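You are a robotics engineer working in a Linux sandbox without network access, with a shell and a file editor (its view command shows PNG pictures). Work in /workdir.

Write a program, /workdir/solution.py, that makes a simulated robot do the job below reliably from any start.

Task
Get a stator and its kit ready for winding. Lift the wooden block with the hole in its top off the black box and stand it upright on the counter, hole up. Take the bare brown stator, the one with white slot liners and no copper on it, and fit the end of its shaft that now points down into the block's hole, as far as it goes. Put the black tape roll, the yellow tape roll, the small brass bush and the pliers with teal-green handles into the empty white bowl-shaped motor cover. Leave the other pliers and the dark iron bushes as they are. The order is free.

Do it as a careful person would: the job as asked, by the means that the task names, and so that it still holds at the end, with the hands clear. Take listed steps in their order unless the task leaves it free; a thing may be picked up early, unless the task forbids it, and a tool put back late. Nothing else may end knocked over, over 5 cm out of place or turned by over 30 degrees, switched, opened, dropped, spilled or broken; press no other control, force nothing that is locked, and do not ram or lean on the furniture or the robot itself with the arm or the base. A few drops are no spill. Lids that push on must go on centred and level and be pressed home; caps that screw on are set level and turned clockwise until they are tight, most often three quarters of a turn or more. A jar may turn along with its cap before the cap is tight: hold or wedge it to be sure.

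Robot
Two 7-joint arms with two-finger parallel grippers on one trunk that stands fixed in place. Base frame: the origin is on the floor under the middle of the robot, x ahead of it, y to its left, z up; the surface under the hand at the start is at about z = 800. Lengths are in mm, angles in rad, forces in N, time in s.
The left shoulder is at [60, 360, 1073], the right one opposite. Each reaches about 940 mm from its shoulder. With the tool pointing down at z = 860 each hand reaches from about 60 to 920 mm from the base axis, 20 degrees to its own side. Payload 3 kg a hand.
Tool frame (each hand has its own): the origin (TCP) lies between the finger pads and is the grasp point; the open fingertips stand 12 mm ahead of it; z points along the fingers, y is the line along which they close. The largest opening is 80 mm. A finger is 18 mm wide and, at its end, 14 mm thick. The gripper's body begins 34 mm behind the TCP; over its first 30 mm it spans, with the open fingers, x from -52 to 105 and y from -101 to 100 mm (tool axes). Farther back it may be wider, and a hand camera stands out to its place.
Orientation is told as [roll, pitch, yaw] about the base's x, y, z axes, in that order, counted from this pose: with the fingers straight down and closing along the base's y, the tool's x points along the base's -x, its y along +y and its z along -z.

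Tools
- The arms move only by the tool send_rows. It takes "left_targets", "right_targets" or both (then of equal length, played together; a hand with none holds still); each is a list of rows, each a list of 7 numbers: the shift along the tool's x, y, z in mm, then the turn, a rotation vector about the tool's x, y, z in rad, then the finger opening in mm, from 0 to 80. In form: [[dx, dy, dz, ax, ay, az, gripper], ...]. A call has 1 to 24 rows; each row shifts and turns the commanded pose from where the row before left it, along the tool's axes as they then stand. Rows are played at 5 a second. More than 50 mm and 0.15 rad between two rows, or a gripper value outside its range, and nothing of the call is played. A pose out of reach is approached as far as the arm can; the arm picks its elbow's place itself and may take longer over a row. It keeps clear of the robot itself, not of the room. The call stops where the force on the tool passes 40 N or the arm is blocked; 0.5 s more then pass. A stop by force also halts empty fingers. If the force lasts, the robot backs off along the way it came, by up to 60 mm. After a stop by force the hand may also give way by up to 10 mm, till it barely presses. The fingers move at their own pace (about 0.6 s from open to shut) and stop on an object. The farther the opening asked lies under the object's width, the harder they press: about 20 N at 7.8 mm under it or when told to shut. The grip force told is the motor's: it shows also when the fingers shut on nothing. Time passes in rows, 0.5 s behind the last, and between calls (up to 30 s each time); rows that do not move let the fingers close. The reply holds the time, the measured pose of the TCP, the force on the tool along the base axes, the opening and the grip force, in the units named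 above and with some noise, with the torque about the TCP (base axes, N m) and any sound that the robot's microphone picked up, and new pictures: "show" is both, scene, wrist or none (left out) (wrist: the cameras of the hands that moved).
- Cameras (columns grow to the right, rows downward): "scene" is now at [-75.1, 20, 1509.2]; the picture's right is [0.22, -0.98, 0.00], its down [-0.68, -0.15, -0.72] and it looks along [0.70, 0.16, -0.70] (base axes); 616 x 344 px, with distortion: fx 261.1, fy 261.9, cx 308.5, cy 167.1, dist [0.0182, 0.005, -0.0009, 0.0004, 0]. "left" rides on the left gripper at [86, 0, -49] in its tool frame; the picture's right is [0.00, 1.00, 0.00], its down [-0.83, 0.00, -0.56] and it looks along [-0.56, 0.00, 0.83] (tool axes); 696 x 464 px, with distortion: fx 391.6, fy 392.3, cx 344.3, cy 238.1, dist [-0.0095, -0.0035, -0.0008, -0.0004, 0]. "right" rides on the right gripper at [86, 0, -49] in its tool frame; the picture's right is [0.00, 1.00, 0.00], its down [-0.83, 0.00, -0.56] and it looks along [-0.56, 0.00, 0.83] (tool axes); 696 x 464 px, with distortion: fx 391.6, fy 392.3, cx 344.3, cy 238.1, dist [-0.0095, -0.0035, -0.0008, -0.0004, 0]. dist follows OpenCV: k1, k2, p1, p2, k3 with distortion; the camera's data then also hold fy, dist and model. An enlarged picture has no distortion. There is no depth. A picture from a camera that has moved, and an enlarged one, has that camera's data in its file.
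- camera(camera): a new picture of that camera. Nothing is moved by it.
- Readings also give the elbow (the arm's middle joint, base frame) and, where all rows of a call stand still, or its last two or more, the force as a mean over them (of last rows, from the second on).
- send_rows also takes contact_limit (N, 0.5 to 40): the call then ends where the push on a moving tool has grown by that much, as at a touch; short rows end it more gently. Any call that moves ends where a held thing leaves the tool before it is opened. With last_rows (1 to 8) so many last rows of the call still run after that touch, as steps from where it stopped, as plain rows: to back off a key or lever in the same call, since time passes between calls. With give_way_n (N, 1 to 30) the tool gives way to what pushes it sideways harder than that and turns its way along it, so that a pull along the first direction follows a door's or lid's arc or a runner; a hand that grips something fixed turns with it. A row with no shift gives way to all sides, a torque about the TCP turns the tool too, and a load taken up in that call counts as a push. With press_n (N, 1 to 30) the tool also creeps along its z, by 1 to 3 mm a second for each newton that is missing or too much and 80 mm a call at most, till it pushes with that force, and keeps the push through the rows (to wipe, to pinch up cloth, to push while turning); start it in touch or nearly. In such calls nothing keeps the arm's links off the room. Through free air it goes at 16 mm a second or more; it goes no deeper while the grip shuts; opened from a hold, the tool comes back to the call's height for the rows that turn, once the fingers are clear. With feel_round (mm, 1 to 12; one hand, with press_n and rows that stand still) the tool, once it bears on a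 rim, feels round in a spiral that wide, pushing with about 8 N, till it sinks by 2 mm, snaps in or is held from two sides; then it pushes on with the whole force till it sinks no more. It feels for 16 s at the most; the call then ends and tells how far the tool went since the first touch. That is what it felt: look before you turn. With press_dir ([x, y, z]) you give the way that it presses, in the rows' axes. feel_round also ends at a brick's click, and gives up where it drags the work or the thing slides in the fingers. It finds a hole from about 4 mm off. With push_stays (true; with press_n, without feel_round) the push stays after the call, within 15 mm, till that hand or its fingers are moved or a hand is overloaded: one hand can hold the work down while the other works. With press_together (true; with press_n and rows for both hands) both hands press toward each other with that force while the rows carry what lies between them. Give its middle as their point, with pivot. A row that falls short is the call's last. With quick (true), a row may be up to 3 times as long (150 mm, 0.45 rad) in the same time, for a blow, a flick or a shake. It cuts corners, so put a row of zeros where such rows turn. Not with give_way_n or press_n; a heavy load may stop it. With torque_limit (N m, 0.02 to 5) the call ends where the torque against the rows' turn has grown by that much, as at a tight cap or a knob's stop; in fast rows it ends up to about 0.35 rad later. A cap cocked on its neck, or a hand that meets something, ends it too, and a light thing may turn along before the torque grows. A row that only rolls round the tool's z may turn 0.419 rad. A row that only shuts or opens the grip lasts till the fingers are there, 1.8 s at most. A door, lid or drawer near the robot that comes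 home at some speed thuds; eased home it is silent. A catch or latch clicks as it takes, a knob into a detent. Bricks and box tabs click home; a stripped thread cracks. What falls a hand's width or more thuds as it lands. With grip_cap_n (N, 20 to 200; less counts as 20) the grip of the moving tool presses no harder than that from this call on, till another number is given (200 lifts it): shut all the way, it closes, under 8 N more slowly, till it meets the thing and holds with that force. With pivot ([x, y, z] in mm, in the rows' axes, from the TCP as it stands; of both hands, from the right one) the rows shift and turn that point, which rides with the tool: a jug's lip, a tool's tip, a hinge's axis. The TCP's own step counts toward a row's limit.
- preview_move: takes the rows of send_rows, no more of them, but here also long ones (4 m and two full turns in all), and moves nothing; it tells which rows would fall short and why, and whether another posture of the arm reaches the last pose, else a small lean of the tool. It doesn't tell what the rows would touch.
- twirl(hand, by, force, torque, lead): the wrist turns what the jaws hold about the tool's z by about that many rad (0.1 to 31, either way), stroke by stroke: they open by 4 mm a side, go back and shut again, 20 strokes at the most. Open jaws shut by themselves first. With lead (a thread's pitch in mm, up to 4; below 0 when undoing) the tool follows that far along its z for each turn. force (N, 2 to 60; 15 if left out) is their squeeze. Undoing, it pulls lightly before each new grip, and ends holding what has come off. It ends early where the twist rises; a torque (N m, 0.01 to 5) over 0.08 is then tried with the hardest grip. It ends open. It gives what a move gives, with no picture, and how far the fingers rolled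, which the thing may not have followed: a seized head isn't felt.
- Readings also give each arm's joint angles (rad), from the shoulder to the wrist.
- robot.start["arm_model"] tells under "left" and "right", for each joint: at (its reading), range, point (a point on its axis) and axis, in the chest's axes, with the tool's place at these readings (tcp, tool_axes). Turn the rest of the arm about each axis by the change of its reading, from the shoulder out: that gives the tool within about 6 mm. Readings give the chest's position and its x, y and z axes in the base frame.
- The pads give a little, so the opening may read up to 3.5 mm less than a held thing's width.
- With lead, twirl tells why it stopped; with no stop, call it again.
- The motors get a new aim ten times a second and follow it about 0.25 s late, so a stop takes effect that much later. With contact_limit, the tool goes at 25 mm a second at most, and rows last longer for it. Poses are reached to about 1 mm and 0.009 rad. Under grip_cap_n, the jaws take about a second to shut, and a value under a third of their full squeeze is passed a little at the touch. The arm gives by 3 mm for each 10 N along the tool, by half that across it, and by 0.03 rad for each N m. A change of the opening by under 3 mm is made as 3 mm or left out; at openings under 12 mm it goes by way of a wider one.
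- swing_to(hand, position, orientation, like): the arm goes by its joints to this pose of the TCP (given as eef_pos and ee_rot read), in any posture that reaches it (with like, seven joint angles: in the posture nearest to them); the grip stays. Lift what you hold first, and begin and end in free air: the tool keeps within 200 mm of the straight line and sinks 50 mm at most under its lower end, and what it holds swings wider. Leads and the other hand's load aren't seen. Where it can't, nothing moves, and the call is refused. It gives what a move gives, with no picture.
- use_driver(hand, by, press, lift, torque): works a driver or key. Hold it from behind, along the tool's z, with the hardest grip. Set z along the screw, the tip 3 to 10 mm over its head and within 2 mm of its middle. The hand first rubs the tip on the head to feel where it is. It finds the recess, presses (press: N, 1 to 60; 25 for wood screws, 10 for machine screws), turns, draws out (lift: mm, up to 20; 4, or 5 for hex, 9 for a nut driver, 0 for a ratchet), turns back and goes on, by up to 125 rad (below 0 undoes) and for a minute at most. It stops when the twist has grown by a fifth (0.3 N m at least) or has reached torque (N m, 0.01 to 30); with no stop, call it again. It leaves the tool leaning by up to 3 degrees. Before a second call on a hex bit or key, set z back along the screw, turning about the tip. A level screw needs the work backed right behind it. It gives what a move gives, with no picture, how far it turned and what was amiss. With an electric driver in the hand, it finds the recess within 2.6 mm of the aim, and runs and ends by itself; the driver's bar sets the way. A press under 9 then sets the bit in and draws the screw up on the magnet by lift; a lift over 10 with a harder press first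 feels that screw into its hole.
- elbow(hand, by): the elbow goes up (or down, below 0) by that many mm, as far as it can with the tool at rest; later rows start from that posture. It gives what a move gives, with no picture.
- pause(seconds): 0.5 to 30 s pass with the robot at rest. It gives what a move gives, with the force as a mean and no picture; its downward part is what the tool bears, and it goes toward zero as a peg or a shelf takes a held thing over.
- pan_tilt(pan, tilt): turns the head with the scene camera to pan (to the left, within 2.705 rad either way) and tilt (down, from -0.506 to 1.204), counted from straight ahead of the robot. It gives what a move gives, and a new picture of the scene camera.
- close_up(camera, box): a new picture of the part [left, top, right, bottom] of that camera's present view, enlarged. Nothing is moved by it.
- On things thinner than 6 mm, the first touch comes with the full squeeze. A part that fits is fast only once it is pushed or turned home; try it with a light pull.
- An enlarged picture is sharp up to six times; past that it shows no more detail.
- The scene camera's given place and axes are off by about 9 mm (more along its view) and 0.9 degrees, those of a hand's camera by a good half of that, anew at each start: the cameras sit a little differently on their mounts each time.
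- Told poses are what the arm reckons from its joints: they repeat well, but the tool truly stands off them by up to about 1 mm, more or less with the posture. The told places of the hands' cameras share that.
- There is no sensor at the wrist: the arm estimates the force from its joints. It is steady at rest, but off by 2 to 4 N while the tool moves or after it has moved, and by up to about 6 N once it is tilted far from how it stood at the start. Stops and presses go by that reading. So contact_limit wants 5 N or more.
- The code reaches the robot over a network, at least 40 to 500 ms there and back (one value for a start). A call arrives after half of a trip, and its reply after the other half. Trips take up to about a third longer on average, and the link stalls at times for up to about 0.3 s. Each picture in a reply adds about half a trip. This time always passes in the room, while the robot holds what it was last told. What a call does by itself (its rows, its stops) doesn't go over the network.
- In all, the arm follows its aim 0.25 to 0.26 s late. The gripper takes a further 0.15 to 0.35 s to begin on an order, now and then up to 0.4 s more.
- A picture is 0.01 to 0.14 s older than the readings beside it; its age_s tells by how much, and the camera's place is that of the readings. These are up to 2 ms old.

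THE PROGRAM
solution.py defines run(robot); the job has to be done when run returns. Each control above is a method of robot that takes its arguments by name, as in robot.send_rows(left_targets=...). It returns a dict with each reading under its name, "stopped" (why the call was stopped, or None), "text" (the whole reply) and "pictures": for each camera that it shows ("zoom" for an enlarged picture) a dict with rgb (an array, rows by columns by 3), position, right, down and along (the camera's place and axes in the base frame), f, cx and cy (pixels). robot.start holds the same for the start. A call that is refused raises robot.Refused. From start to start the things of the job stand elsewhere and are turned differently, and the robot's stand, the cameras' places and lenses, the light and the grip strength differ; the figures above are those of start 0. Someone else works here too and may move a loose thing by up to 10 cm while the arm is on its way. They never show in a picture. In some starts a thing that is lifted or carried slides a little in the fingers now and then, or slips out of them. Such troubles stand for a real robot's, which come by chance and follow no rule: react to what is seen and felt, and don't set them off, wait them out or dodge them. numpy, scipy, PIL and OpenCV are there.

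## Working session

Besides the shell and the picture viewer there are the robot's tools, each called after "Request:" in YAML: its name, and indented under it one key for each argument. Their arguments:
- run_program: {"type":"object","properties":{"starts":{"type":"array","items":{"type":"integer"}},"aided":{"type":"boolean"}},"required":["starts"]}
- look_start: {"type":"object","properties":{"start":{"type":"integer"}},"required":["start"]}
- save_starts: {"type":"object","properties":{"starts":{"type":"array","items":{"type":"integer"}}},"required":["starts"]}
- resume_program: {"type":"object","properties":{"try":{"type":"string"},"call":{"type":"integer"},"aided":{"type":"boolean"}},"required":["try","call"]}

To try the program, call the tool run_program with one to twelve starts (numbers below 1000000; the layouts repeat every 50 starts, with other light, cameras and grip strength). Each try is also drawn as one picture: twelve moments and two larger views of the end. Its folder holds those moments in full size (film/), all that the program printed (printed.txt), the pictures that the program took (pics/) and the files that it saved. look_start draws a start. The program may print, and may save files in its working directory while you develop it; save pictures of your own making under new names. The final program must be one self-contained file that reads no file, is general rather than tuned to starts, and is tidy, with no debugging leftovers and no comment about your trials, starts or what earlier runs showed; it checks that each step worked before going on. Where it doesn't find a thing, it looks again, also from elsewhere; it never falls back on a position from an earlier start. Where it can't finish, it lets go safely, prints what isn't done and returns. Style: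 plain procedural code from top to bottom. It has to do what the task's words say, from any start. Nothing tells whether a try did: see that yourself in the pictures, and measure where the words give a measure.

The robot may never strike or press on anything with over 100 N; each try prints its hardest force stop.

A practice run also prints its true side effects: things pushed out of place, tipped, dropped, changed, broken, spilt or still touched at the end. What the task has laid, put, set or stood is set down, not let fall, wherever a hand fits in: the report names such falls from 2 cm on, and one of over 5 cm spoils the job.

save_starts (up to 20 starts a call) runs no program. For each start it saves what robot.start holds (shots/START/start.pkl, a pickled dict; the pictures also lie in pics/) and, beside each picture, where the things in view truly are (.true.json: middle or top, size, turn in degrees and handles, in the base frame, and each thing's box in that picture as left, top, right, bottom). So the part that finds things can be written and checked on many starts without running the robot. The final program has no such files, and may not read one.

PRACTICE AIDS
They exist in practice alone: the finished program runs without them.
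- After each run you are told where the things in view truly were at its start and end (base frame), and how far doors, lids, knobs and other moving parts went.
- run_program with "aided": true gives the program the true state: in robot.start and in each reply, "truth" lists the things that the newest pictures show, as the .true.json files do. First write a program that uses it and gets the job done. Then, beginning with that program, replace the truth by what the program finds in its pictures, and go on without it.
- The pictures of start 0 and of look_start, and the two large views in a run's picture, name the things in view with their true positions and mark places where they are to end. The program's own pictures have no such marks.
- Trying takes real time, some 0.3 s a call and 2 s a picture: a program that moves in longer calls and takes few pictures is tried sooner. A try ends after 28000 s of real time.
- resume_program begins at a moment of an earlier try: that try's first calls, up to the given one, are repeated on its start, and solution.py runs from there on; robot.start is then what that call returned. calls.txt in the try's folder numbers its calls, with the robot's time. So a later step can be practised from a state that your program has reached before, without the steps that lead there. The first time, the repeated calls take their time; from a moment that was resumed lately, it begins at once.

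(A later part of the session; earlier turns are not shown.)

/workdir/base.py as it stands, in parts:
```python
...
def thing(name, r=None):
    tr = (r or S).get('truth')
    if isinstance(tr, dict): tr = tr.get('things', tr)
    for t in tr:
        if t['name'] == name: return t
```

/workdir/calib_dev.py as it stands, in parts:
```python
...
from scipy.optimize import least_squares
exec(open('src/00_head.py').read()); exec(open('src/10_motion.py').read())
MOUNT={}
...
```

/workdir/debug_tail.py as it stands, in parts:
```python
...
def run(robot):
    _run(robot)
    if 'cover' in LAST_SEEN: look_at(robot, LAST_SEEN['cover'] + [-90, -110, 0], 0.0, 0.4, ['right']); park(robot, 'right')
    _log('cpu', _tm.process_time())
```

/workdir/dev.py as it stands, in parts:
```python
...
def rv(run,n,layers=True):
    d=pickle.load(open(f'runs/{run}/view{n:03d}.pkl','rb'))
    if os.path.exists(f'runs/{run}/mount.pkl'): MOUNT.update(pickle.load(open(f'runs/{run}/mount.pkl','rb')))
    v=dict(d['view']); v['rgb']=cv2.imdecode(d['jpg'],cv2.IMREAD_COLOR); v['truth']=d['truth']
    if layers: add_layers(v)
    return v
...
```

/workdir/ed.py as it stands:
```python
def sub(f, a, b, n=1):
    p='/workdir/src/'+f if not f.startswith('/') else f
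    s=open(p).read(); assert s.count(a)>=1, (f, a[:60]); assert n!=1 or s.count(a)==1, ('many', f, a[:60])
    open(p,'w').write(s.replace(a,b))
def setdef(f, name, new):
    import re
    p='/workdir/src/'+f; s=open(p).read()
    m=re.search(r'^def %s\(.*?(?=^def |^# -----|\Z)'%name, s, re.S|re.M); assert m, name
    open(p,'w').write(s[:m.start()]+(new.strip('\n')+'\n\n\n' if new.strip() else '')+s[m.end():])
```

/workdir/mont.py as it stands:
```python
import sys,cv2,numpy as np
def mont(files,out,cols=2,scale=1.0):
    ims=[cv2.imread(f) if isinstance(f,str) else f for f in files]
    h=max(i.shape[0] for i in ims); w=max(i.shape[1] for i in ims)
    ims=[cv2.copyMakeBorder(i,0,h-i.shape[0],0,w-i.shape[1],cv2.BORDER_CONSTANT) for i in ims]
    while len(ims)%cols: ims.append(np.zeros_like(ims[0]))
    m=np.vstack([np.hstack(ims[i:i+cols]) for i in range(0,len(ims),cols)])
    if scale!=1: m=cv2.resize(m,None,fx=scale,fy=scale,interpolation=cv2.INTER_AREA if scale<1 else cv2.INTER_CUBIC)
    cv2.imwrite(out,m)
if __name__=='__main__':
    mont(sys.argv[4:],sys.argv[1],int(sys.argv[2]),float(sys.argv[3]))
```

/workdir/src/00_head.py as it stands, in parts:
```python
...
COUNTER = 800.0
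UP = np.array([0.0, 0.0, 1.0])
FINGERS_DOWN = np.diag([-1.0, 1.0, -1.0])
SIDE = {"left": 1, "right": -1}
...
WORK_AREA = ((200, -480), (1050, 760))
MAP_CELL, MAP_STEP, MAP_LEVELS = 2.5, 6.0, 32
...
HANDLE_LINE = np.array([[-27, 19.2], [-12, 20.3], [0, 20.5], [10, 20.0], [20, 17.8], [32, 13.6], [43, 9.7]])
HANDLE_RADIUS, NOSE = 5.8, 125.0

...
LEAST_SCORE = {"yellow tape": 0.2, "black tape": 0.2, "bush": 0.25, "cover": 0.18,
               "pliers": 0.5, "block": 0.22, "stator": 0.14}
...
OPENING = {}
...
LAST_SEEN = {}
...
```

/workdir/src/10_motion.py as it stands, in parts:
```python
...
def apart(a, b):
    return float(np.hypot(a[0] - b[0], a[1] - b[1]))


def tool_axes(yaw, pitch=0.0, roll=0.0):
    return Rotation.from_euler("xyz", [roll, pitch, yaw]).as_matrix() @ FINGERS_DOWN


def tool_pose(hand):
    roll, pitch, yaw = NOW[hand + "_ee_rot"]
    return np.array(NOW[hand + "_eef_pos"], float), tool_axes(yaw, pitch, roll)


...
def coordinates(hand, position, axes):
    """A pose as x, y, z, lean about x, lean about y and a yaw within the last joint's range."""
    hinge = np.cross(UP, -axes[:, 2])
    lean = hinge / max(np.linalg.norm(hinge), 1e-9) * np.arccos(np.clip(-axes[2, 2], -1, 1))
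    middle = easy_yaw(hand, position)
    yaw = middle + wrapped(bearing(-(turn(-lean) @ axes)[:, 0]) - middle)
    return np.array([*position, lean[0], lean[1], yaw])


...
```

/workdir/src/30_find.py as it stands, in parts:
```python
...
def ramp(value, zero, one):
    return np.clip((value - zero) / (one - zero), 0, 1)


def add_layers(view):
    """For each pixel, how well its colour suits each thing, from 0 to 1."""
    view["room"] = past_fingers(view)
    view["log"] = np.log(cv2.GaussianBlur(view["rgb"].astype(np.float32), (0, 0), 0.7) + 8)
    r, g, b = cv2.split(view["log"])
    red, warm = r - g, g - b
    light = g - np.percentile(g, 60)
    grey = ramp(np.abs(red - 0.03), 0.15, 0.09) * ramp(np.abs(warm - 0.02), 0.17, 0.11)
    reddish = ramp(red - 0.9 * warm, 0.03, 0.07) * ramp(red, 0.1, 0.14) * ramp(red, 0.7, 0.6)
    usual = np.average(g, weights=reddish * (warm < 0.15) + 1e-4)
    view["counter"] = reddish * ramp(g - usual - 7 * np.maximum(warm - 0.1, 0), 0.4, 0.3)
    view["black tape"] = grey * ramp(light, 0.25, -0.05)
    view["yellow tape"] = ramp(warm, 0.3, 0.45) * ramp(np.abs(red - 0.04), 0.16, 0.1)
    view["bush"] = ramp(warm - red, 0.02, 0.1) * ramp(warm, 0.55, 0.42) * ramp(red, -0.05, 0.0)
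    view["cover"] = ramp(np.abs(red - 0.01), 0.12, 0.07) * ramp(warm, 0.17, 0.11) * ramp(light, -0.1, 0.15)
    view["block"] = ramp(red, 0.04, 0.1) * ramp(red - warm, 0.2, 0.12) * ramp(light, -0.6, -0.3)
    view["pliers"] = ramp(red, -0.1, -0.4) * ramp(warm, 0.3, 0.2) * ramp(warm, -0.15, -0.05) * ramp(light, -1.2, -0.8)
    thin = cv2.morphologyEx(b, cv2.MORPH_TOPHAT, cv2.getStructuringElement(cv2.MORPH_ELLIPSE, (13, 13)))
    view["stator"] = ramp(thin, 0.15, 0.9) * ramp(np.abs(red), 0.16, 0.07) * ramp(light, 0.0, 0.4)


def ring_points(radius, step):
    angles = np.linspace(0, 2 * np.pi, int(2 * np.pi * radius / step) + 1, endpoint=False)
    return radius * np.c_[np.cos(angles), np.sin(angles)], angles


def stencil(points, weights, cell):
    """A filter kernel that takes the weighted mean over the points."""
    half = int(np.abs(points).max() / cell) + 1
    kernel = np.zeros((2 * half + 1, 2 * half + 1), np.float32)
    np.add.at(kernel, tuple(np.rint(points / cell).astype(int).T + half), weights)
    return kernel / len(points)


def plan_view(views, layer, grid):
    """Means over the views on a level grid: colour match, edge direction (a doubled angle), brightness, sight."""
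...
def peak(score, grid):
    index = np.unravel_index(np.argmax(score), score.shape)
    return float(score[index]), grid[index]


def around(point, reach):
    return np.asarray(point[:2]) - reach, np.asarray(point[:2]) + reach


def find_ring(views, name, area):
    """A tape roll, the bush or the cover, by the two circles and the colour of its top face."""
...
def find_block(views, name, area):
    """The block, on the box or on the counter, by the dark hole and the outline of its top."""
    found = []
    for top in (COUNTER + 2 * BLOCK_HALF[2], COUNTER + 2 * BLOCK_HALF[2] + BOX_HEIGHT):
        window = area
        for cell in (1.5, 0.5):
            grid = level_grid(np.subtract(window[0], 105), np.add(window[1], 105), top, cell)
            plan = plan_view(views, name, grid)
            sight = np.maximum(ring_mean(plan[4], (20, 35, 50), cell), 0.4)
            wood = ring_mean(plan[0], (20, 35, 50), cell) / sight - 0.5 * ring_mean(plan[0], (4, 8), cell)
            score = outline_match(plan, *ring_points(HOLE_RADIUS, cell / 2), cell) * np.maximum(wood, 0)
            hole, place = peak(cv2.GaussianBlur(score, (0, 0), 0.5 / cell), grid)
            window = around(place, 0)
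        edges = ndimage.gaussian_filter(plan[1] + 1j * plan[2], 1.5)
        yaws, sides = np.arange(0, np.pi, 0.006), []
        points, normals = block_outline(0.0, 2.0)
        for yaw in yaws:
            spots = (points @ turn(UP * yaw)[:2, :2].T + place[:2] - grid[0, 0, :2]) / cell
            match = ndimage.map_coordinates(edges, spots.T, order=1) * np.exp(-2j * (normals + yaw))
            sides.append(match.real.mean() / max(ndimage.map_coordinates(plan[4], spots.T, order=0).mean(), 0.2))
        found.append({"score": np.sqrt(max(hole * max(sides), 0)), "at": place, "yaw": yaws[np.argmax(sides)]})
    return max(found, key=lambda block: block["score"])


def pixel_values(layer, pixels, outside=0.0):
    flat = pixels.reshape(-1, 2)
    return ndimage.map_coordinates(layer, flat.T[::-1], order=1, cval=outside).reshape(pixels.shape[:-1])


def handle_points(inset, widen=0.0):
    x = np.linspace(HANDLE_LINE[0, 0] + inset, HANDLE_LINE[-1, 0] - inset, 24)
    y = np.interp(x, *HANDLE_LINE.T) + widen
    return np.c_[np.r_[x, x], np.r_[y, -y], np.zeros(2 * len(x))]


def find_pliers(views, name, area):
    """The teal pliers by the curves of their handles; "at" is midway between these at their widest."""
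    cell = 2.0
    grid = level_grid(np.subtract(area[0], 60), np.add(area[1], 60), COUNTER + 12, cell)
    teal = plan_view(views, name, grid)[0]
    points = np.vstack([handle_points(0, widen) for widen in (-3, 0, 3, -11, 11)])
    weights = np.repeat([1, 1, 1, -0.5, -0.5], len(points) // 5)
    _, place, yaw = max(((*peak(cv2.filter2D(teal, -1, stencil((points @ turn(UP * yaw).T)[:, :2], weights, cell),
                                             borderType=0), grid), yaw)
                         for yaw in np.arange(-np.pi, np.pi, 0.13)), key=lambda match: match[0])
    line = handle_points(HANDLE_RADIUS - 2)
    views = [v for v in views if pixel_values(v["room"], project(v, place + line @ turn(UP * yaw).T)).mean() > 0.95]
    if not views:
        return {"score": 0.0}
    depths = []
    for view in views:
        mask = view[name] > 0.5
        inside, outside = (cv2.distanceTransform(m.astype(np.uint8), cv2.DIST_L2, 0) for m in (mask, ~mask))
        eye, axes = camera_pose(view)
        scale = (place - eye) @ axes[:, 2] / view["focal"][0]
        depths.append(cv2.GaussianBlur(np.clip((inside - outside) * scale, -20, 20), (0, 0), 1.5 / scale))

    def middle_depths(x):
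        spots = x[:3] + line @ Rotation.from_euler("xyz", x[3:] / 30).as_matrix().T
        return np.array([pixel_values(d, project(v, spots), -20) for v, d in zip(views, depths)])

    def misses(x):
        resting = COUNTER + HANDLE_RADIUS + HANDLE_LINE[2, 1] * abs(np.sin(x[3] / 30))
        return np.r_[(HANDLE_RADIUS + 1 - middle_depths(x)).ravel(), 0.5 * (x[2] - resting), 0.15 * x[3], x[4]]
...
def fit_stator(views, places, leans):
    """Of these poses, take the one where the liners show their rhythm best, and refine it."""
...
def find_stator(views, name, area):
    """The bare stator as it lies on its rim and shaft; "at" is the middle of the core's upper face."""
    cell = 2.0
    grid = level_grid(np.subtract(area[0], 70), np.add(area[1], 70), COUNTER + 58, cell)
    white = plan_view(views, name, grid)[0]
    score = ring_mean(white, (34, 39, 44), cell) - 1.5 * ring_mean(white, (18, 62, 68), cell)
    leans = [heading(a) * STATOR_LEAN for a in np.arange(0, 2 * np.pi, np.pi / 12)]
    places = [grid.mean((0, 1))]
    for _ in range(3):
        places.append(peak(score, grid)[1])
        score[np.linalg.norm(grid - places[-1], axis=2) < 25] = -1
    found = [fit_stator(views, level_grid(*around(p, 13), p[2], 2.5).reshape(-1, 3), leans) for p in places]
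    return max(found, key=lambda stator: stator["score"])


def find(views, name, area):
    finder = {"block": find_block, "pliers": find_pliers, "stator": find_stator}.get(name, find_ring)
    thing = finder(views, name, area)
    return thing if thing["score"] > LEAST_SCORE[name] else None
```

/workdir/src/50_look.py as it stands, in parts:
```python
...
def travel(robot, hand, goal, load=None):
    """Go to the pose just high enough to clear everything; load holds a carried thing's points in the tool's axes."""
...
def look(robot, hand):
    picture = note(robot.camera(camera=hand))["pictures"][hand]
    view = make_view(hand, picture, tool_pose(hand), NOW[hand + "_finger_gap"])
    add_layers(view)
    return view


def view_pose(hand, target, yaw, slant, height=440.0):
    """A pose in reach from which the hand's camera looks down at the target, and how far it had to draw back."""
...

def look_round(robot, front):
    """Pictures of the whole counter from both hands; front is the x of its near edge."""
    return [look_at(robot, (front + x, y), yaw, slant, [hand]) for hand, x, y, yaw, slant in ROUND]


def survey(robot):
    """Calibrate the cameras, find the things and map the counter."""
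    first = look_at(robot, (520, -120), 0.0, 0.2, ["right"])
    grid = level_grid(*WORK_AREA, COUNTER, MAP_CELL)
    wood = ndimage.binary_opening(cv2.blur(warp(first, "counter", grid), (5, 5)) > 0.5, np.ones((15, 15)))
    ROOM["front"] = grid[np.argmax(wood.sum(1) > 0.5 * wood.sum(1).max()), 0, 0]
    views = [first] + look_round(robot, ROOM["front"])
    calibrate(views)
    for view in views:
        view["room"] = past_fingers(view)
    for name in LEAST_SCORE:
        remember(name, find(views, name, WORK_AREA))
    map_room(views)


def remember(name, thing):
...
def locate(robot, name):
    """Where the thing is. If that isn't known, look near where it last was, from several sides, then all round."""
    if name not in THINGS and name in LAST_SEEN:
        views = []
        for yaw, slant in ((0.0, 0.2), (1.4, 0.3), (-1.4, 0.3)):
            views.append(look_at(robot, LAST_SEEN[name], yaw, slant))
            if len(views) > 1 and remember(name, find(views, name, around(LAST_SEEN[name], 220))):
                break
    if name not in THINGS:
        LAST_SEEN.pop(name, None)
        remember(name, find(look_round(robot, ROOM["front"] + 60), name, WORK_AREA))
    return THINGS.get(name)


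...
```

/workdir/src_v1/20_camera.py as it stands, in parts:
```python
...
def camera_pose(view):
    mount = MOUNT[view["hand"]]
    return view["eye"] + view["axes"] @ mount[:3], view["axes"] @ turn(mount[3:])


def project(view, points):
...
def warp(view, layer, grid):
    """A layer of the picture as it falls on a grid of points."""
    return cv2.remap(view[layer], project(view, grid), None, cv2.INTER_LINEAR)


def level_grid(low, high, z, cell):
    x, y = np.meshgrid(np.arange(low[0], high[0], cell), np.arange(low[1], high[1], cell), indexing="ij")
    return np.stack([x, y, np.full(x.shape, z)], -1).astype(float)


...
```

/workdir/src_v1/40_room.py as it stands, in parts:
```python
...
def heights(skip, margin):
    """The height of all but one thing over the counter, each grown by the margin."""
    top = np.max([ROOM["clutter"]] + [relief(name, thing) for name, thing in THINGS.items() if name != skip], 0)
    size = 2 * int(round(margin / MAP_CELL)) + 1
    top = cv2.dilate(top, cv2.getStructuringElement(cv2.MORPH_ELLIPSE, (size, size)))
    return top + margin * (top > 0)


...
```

```bash
cd /workdir && cp -r src src_v2; python3 - <<'E'
from ed import *
sub('00_head.py','HANDLE_RADIUS, NOSE = 5.8, 125.0','HANDLE_RADIUS, RIVET, NOSE = 5.8, 85.0, 125.0')
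sub('10_motion.py','''def tool_axes(yaw, pitch=0.0, roll=0.0):
    return Rotation.from_euler("xyz", [roll, pitch, yaw]).as_matrix() @ FINGERS_DOWN
''','''def attitude(yaw, pitch=0.0, roll=0.0):
    return Rotation.from_euler("xyz", [roll, pitch, yaw]).as_matrix()


def tool_axes(yaw, pitch=0.0, roll=0.0):
    return attitude(yaw, pitch, roll) @ FINGERS_DOWN


def lean_of(axis):
    """The rotation vector that takes the vertical to this axis."""
    hinge = np.cross(UP, axis)
    return hinge / max(np.linalg.norm(hinge), 1e-9) * np.arccos(np.clip(axis[2], -1, 1))
''')
sub('10_motion.py','''    hinge = np.cross(UP, -axes[:, 2])
    lean = hinge / max(np.linalg.norm(hinge), 1e-9) * np.arccos(np.clip(-axes[2, 2], -1, 1))
''','''    lean = lean_of(-axes[:, 2])
''')
setdef('60_job.py','lean_of','')
setdef('30_find.py','handle_points','''
def handle_points(inset, spread, widen=0.0):
    x = np.linspace(HANDLE_LINE[0, 0] + inset, HANDLE_LINE[-1, 0] - inset, 24)
    half = np.c_[x - RIVET, np.interp(x, *HANDLE_LINE.T) + widen, 0 * x] @ attitude(spread / 2) + [RIVET, 0, 0]
    half[:, 0] -= half[0, 0] - x[0]
    return np.vstack([half, half * [1, -1, 1]])


def fit_pliers(views, guess, trust):
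    """Fit the handles into the teal patches; trust is how firmly the guess's height, tilt and spread are kept."""
    first = np.r_[guess["at"], [30 * guess[angle] for angle in PLIERS_ANGLES]]

    def middle_line(x):
        return x[:3] + handle_points(HANDLE_RADIUS - 2, x[6] / 30) @ attitude(*x[3:6] / 30).T

    shown = []
    for view in views:
        sight = pixel_values(view["room"], project(view, middle_line(first))) > 0.5
        if sight.mean() > 0.6:
            mask = view["pliers"] > 0.5
            inside, outside = (cv2.distanceTransform(m.astype(np.uint8), cv2.DIST_L2, 0) for m in (mask, ~mask))
            eye, axes = camera_pose(view)
            scale = (first[:3] - eye) @ axes[:, 2] / view["focal"][0]
            shown.append((view, sight, cv2.GaussianBlur(np.clip((inside - outside) * scale, -20, 20), (0, 0), 1.5 / scale)))
    if not shown:
        return {"score": 0.0}

    def depths(x):
        line = middle_line(x)
        return [pixel_values(depth, project(view, line[sight])) for view, sight, depth in shown]

    def misfit(x):
        sunk = max(COUNTER + HANDLE_RADIUS - middle_line(x)[:, 2].min(), 0)
        misses = np.log1p((HANDLE_RADIUS + 1 - np.concatenate(depths(x))) ** 2 / 25).sum()
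        return misses + trust * np.sum((x - first)[[2, 4, 5, 6]] ** 2) + 0.1 * (sunk ** 2 + min(x[6], 0) ** 2)

    x = minimize(misfit, first, method="BFGS", options={"eps": 0.02, "maxiter": 40}).x
    return {"score": float(np.median([ramp(depth, 0, 3).mean() for depth in depths(x)])) ** 4, "at": x[:3],
            **dict(zip(PLIERS_ANGLES, x[3:] / 30))}
''')
setdef('30_find.py','find_pliers','''
def find_pliers(views, name, area):
    """The teal pliers by the curves of their handles; "at" is midway between these at their widest."""
    cell, found = 2.0, [{"score": 0.0}]
    for spread, height in itertools.product((0.0, 0.25, 0.5), (12, 40, 70)):
        grid = level_grid(np.subtract(area[0], 60), np.add(area[1], 60), COUNTER + height, cell)
        teal = plan_view(views, name, grid)[0]
        points = np.vstack([handle_points(0, spread, widen) for widen in (-3, 0, 3, -11, 11)])
        weights = np.repeat([1, 1, 1, -0.5, -0.5], len(points) // 5)
        matches = []
        for yaw in np.arange(-np.pi, np.pi, 0.13):
            kernel = stencil((points @ attitude(yaw).T)[:, :2], weights, cell)
            matches.append((*peak(cv2.filter2D(teal, -1, kernel, borderType=0), grid), yaw))
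        match, place, yaw = max(matches, key=lambda m: m[0])
        for roll in (-0.2, 0.2) if match > 0.1 else ():
            found.append(fit_pliers(views, {"at": place, "yaw": yaw, "pitch": 0, "roll": roll, "spread": spread}, 0.001))
        best = max(found, key=lambda pliers: pliers["score"])
        if best["score"] > 0.97:
            break
    return best
''')
sub('00_head.py','\nKIT = ','PLIERS_ANGLES = ("yaw", "pitch", "roll", "spread")\n\nKIT = ')
sub('30_find.py','''    places = [grid.mean((0, 1))]
    for _ in range(3):
        places.append(peak(score, grid)[1])
        score[np.linalg.norm(grid - places[-1], axis=2) < 25] = -1
    found = [fit_stator(views, level_grid(*around(p, 13), p[2], 2.5).reshape(-1, 3), leans) for p in places]
''','''    found = []
    for _ in range(4):
        place = peak(score, grid)[1]
        score[np.linalg.norm(grid - place, axis=2) < 25] = -1
        found.append(fit_stator(views, level_grid(*around(place, 13), place[2], 2.5).reshape(-1, 3), leans))
''')
s=open('/workdir/src/30_find.py').read().rstrip('\n')+'''


def find_again(view, name, thing):
    """The thing in one close picture, about where and as it was last found."""
    if name == "pliers":
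        seen = fit_pliers([view], thing, 0.3)
    elif name == "stator":
        places = level_grid(*around(thing["at"], 8), thing["at"][2], 2.0).reshape(-1, 3)
        seen = fit_stator([view], places, [lean_of(thing["axis"])])
    else:
        return find([view], name, around(thing["at"], 30))
    return seen if seen["score"] > LEAST_SCORE[name] else None
'''
open('/workdir/src/30_find.py','w').write(s)
E
cat > t6.py <<'E'
exec(open('/workdir/dev.py').read())
def tr(v,n):
    for t in v['truth'] or []:
        if t['name']==n: return t
def p(r): return {k:np.round(v,2).tolist() for k,v in r.items()} if r else None
for run,ns,nxt in (('011_start21',range(1,14),(70,71)),('011_start21',(72,73),(74,75)),('009_start0',(246,247),(248,249)),('010_start8',(45,46),(47,48)),('010_start3',(45,46),(47,48)),('011_start1',(63,64),(65,)),('011_start1',(63,64,65),(65,))):
    V=[rv(run,n) for n in ns]; t0=time.time()
    r=find(V,'pliers',WORK_AREA if len(V)>5 else around(tr(V[0],'teal nose pliers')['centre'],220)); t=tr(V[-1],'teal nose pliers')
    print(run,ns,p(r),t and (t['centre'],t['yaw'],t['tilt']),round(time.time()-t0,1))
    for n in nxt:
        if r: print('    ',p(find_again(rv(run,n),'pliers',r)))
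# colours in the cover
import re
for d in sorted(glob.glob('runs/01[01]_start*')):
    run=d[5:]
    for l in open(d+'/log.txt'):
        m=re.search(r'in_cover \[view(\d+),([a-z ]+)\]',l)
        if not m or m[2]=='pliers': continue
        v=rv(run,int(m[1])); c=np.array(tr(v,'spare cover')['top'])
        f=find_ring([v],'cover',around(c,110))
        g=level_grid(*around(c,50),COUNTER+32,1.0); ins=np.linalg.norm(g[...,:2]-c[:2],axis=2)<48
        pts=ring_points(67,5)[0]+c[:2]; pts=np.c_[pts,np.full(len(pts),863)]; px=project(v,pts); ok=pixel_values(v['room'],px)>.9
        rim=np.percentile(pixel_values(v['log'][...,1],px)[ok],25)
        L=warp(v,'log',g)[...,1]; room=warp(v,'room',g)
        cnt=lambda a:int((ndimage.binary_opening(a*room>.5,np.ones((3,3)))&ins).sum())
        print(run,m[2][:6],'cov %.2f %.1f'%(f['score'],apart(f['at'],c)),'black',[cnt(warp(v,'black tape',g)*(L<rim-k)) for k in (.5,.65,.8)],'yel',cnt(warp(v,'yellow tape',g)),'bush',cnt(warp(v,'bush',g)))
E
python3 t6.py
```

```text
011_start21 range(1, 14) {'score': 1.0, 'at': [403.83, 377.48, 813.12], 'yaw': -0.09, 'pitch': 0.03, 'roll': 0.33, 'spread': 0.02} ([450.0, 365.0, 808.0], -5.0, 18) 2.2
     {'score': 1.0, 'at': [402.77, 378.07, 813.07], 'yaw': -0.08, 'pitch': 0.04, 'roll': 0.33, 'spread': 0.02}
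     {'score': 1.0, 'at': [402.47, 378.01, 813.07], 'yaw': -0.08, 'pitch': 0.03, 'roll': 0.32, 'spread': 0.02}
011_start21 (72, 73) {'score': 1.0, 'at': [411.88, 360.58, 804.83], 'yaw': 0.09, 'pitch': -0.0, 'roll': -0.0, 'spread': 0.0} ([459.0, 356.0, 806.0], 5.0, 0) 0.6
     {'score': 1.0, 'at': [410.96, 360.9, 805.06], 'yaw': 0.09, 'pitch': -0.0, 'roll': -0.0, 'spread': -0.0}
     None
009_start0 (246, 247) {'score': 1.0, 'at': [526.97, 249.01, 843.76], 'yaw': 0.55, 'pitch': 1.35, 'roll': 0.12, 'spread': -0.29} ([543.0, 229.0, 812.0], -47.0, 166) 5.4
     {'score': 0.93, 'at': [499.97, 273.96, 843.75], 'yaw': 0.89, 'pitch': 1.27, 'roll': 0.11, 'spread': -0.24}
     None
010_start8 (45, 46) {'score': 1.0, 'at': [641.14, 285.09, 815.37], 'yaw': 0.63, 'pitch': 0.16, 'roll': -0.34, 'spread': 0.01} ([684.0, 305.0, 814.0], 37.0, 20) 0.5
     {'score': 1.0, 'at': [640.89, 285.5, 815.43], 'yaw': 0.65, 'pitch': 0.15, 'roll': -0.34, 'spread': 0.01}
     {'score': 0.56, 'at': [641.69, 287.57, 815.3], 'yaw': 0.63, 'pitch': 0.15, 'roll': -0.35, 'spread': -0.02}
010_start3 (45, 46) {'score': 1.0, 'at': [354.85, 369.21, 813.82], 'yaw': -0.03, 'pitch': 0.14, 'roll': 0.23, 'spread': -0.02} ([401.0, 359.0, 807.0], -3.0, 15) 0.6
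     {'score': 1.0, 'at': [354.68, 369.79, 813.84], 'yaw': -0.04, 'pitch': 0.14, 'roll': 0.23, 'spread': -0.01}
     {'score': 0.61, 'at': [350.63, 370.46, 813.92], 'yaw': 0.0, 'pitch': 0.13, 'roll': 0.24, 'spread': -0.01}
011_start1 (63, 64) {'score': 1.0, 'at': [650.19, 125.41, 846.41], 'yaw': -1.42, 'pitch': -0.58, 'roll': 0.5, 'spread': 0.11} ([650.0, 83.0, 854.0], -72.0, 20) 0.6
     None
011_start1 (63, 64, 65) {'score': 1.0, 'at': [646.46, 126.59, 866.21], 'yaw': -1.28, 'pitch': 0.36, 'roll': -0.15, 'spread': 0.08} ([650.0, 83.0, 854.0], -72.0, 20) 0.8
     {'score': 1.0, 'at': [646.58, 125.98, 866.16], 'yaw': -1.27, 'pitch': 0.35, 'roll': -0.14, 'spread': 0.07}
010_start0 yellow cov 0.43 1.5 black [2431, 1481, 587] yel 1312 bush 795
010_start0 black  cov 0.48 1.8 black [3894, 3513, 2919] yel 1185 bush 1958
010_start0 bush cov 0.51 2.1 black [3699, 3288, 2660] yel 1236 bush 2008
010_start3 yellow cov 0.41 1.1 black [2082, 1161, 344] yel 864 bush 1550
010_start3 black  cov 0.46 1.4 black [4063, 3338, 2412] yel 1268 bush 2046
010_start3 bush cov 0.47 1.8 black [3891, 3205, 2344] yel 1200 bush 2213
010_start8 yellow cov 0.38 3.4 black [1120, 158, 122] yel 799 bush 6250
010_start8 black  cov 0.57 2.1 black [4240, 3490, 3118] yel 1209 bush 3233
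010_start8 bush cov 0.51 2.1 black [3277, 2527, 2123] yel 1270 bush 3658
011_start1 yellow cov 0.30 0.5 black [2678, 1682, 561] yel 1273 bush 286
011_start1 black  cov 0.34 1.1 black [4162, 3997, 3323] yel 1223 bush 1106
011_start13 yellow cov 0.38 0.7 black [2006, 1063, 436] yel 1346 bush 2937
011_start13 black  cov 0.43 1.4 black [4686, 3976, 3303] yel 1249 bush 1423
011_start13 bush cov 0.39 1.1 black [4506, 3878, 2881] yel 1244 bush 2686
011_start2 yellow cov 0.37 1.5 black [2282, 1334, 615] yel 1325 bush 870
011_start2 black  cov 0.36 1.6 black [3506, 2723, 2191] yel 1325 bush 1054
011_start2 bush cov 0.42 1.6 black [3796, 2349, 1807] yel 1334 bush 1334
011_start20 yellow cov 0.40 1.5 black [1360, 687, 387] yel 1362 bush 3608
011_start20 black  cov 0.48 1.8 black [3513, 3105, 2713] yel 1387 bush 2761
011_start20 bush cov 0.46 1.5 black [3029, 2877, 2504] yel 1472 bush 3090
011_start21 yellow cov 0.36 1.8 black [1209, 608, 307] yel 824 bush 378
011_start21 black  cov 0.22 2.5 black [253, 44, 0] yel 985 bush 3450
011_start4 yellow cov 0.33 1.1 black [984, 425, 92] yel 1379 bush 232
011_start4 black  cov 0.42 1.6 black [3280, 2991, 2629] yel 1357 bush 387
011_start4 bush cov 0.41 1.6 black [3042, 2894, 2486] yel 1397 bush 573
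011_start5 black  cov 0.49 1.4 black [4834, 4258, 3391] yel 0 bush 1206
011_start5 bush cov 0.45 1.4 black [4904, 3752, 3020] yel 0 bush 1507
011_start5 yellow cov 0.38 1.6 black [4569, 4380, 4021] yel 882 bush 2727
011_start7 yellow cov 0.33 0.0 black [2609, 1519, 523] yel 1285 bush 760
011_start7 black  cov 0.38 0.7 black [4260, 3958, 3187] yel 1322 bush 1249
```

```bash
cd /workdir && cat > t7.py <<'E'
exec(open('/workdir/dev.py').read())
fs=[]
for i,(run,n) in enumerate((('011_start21',75),('010_start8',48),('010_start3',48))):
    v=rv(run,n); im=np.ascontiguousarray(v['rgb'][...,::-1]); cv2.imwrite(f'v/a{i}.png',im); 
    cv2.imwrite(f'v/b{i}.png',np.dstack([v['pliers']*255,v['pliers']*255,(1-v['room'])*255]))
mont([f'v/{c}{i}.png' for c in 'ab' for i in range(3)],'v/s.png',3,0.55)
E
python3 t7.py
```

```text
[ WARN:0@0.301] global loadsave.cpp:1063 imwrite_ Unsupported depth image for selected encoder is fallbacked to CV_8U.
```

View /workdir/v/s.png

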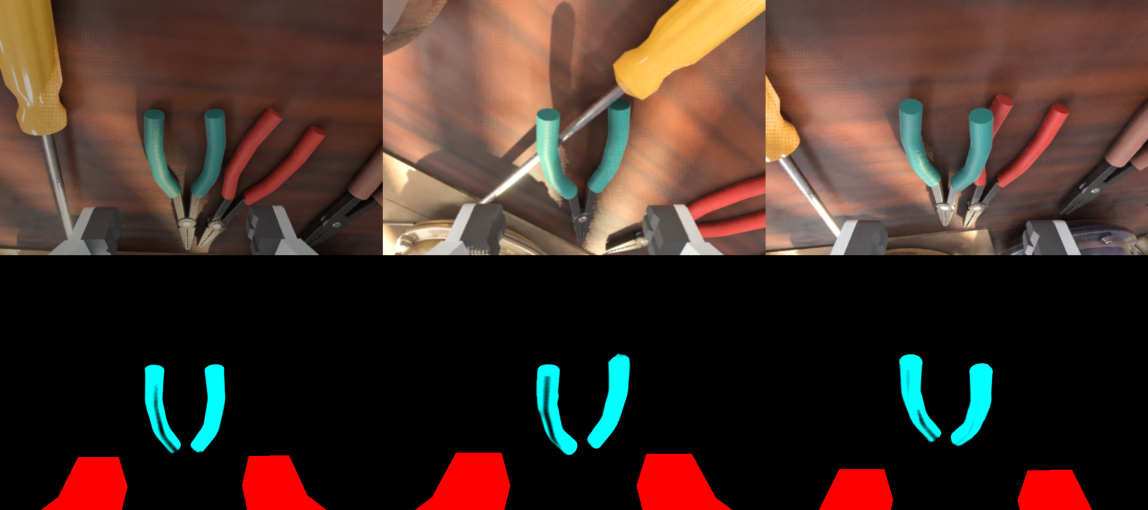

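```bash
cd /workdir && python3 - <<'E'
from ed import *
sub('30_find.py','''            mask = view["pliers"] > 0.5
            inside, outside = (cv2.distanceTransform(m.astype(np.uint8), cv2.DIST_L2, 0) for m in (mask, ~mask))
            eye, axes = camera_pose(view)
            scale = (first[:3] - eye) @ axes[:, 2] / view["focal"][0]
''','''            eye, axes = camera_pose(view)
            scale = (first[:3] - eye) @ axes[:, 2] / view["focal"][0]
            mask = cv2.morphologyEx((view["pliers"] > 0.5).astype(np.uint8), cv2.MORPH_CLOSE, disc(3 / scale))
            inside, outside = (cv2.distanceTransform(m, cv2.DIST_L2, 0) for m in (mask, 1 - mask))
''')
sub('30_find.py','''def add_layers(view):''','''def disc(radius):
    size = 2 * int(round(radius)) + 1
    return cv2.getStructuringElement(cv2.MORPH_ELLIPSE, (size, size))


def add_layers(view):''')
sub('30_find.py','cv2.getStructuringElement(cv2.MORPH_ELLIPSE, (13, 13))','disc(6)')
sub('40_room.py','''    size = 2 * int(round(margin / MAP_CELL)) + 1
    top = cv2.dilate(top, cv2.getStructuringElement(cv2.MORPH_ELLIPSE, (size, size)))
''','''    top = cv2.dilate(top, disc(margin / MAP_CELL))
''')
sub('30_find.py','''        return misses + trust * np.sum((x - first)[[2, 4, 5, 6]] ** 2) + 0.1 * (sunk ** 2 + min(x[6], 0) ** 2)

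    x = minimize(misfit, first, method="BFGS", options={"eps": 0.02, "maxiter": 40}).x
    return {"score": float(np.median([ramp(depth, 0, 3).mean() for depth in depths(x)])) ** 4, "at": x[:3],''',
'''        return misses + trust * np.sum((x - first)[[2, 4, 5, 6]] ** 2) + 0.1 * sunk ** 2

    bounds = [(None, None)] * 4 + [(-21, 21), (-25, 25), (0, 18)]
    x = minimize(misfit, first, method="L-BFGS-B", bounds=bounds, options={"eps": 0.02, "maxiter": 40}).x
    return {"score": float(np.median([ramp(depth, 0, 5).mean() for depth in depths(x)])) ** 2, "at": x[:3],''')
sub('30_find.py','best["score"] > 0.97','best["score"] > 0.85')
sub('50_look.py','''        views = []
        for yaw, slant in ((0.0, 0.2), (1.4, 0.3), (-1.4, 0.3)):
            views.append(look_at(robot, LAST_SEEN[name], yaw, slant))
            if len(views) > 1 and remember(name, find(views, name, around(LAST_SEEN[name], 220))):
                break
''','''        remember(name, find(look_from_three_sides(robot, LAST_SEEN[name]), name, around(LAST_SEEN[name], 220)))
''')
sub('50_look.py','''def look_round(''','''def look_from_three_sides(robot, target):
    sides = ((1.2, 0.4), (0.0, 0.25), (-1.2, 0.4))
    hand = min(SIDE, key=lambda h: sum(view_pose(h, target, *side)[1] for side in sides)
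               + 0.2 * apart(tool_pose(h)[0], target))
    return [look_at(robot, hand, target, *side) for side in sides]


def look_round(''')
setdef('50_look.py','look_at','''
def look_at(robot, hand, target, yaw, slant):
    OPENING[hand] = 80.0
    travel(robot, hand, view_pose(hand, target, yaw, slant)[0])
    return look(robot, hand)
''')
sub('50_look.py','look_at(robot, (front + x, y), yaw, slant, [hand])','look_at(robot, hand, (front + x, y), yaw, slant)')
sub('50_look.py','look_at(robot, (520, -120), 0.0, 0.2, ["right"])','look_at(robot, "right", (520, -120), 0.0, 0.2)')
sub('/workdir/debug_tail.py',"look_at(robot, LAST_SEEN['cover'] + [-90, -110, 0], 0.0, 0.4, ['right'])","look_at(robot, 'right', LAST_SEEN['cover'] + [-90, -110, 0], 0.0, 0.4)")
E
sed -i '/^# colours in the cover/,$d' t6.py; python3 t6.py
```

```text
011_start21 range(1, 14) {'score': 0.9, 'at': [403.82, 377.48, 813.12], 'yaw': -0.09, 'pitch': 0.03, 'roll': 0.33, 'spread': 0.02} ([450.0, 365.0, 808.0], -5.0, 18) 2.2
     {'score': 0.78, 'at': [402.73, 378.07, 813.06], 'yaw': -0.08, 'pitch': 0.03, 'roll': 0.33, 'spread': 0.02}
     {'score': 0.76, 'at': [402.36, 378.0, 813.07], 'yaw': -0.08, 'pitch': 0.03, 'roll': 0.33, 'spread': 0.02}
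011_start21 (72, 73) {'score': 0.91, 'at': [411.99, 360.6, 804.84], 'yaw': 0.09, 'pitch': -0.0, 'roll': -0.0, 'spread': 0.0} ([459.0, 356.0, 806.0], 5.0, 0) 0.7
     {'score': 0.85, 'at': [410.98, 360.92, 804.98], 'yaw': 0.09, 'pitch': -0.0, 'roll': -0.0, 'spread': 0.0}
     {'score': 0.81, 'at': [410.9, 360.87, 804.99], 'yaw': 0.09, 'pitch': -0.0, 'roll': -0.0, 'spread': 0.0}
009_start0 (246, 247) {'score': 0.7, 'at': [503.92, 252.23, 823.91], 'yaw': -0.67, 'pitch': 0.43, 'roll': 0.26, 'spread': 0.01} ([543.0, 229.0, 812.0], -47.0, 166) 5.1
     {'score': 0.56, 'at': [503.31, 251.21, 823.6], 'yaw': -0.69, 'pitch': 0.42, 'roll': 0.26, 'spread': 0.0}
     None
010_start8 (45, 46) {'score': 0.97, 'at': [641.24, 285.11, 815.24], 'yaw': 0.63, 'pitch': 0.15, 'roll': -0.33, 'spread': 0.01} ([684.0, 305.0, 814.0], 37.0, 20) 0.6
     {'score': 0.85, 'at': [640.93, 285.5, 815.29], 'yaw': 0.64, 'pitch': 0.15, 'roll': -0.33, 'spread': 0.01}
     {'score': 0.76, 'at': [641.12, 285.43, 815.37], 'yaw': 0.64, 'pitch': 0.14, 'roll': -0.33, 'spread': 0.01}
010_start3 (45, 46) {'score': 0.92, 'at': [354.46, 369.0, 813.89], 'yaw': -0.04, 'pitch': 0.12, 'roll': 0.36, 'spread': 0.0} ([401.0, 359.0, 807.0], -3.0, 15) 0.7
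     {'score': 0.78, 'at': [354.08, 369.41, 814.02], 'yaw': -0.05, 'pitch': 0.12, 'roll': 0.36, 'spread': 0.0}
     {'score': 0.74, 'at': [353.31, 369.19, 813.93], 'yaw': -0.06, 'pitch': 0.11, 'roll': 0.36, 'spread': 0.0}
011_start1 (63, 64) {'score': 0.96, 'at': [647.59, 128.41, 855.35], 'yaw': -1.42, 'pitch': -0.34, 'roll': 0.16, 'spread': 0.07} ([650.0, 83.0, 854.0], -72.0, 20) 0.6
     {'score': 0.61, 'at': [640.91, 125.81, 855.06], 'yaw': -1.05, 'pitch': -0.29, 'roll': 0.13, 'spread': 0.17}
011_start1 (63, 64, 65) {'score': 1.0, 'at': [646.39, 127.04, 866.55], 'yaw': -1.28, 'pitch': 0.35, 'roll': -0.14, 'spread': 0.08} ([650.0, 83.0, 854.0], -72.0, 20) 0.8
     {'score': 0.88, 'at': [646.64, 126.22, 866.49], 'yaw': -1.27, 'pitch': 0.35, 'roll': -0.14, 'spread': 0.07}
```

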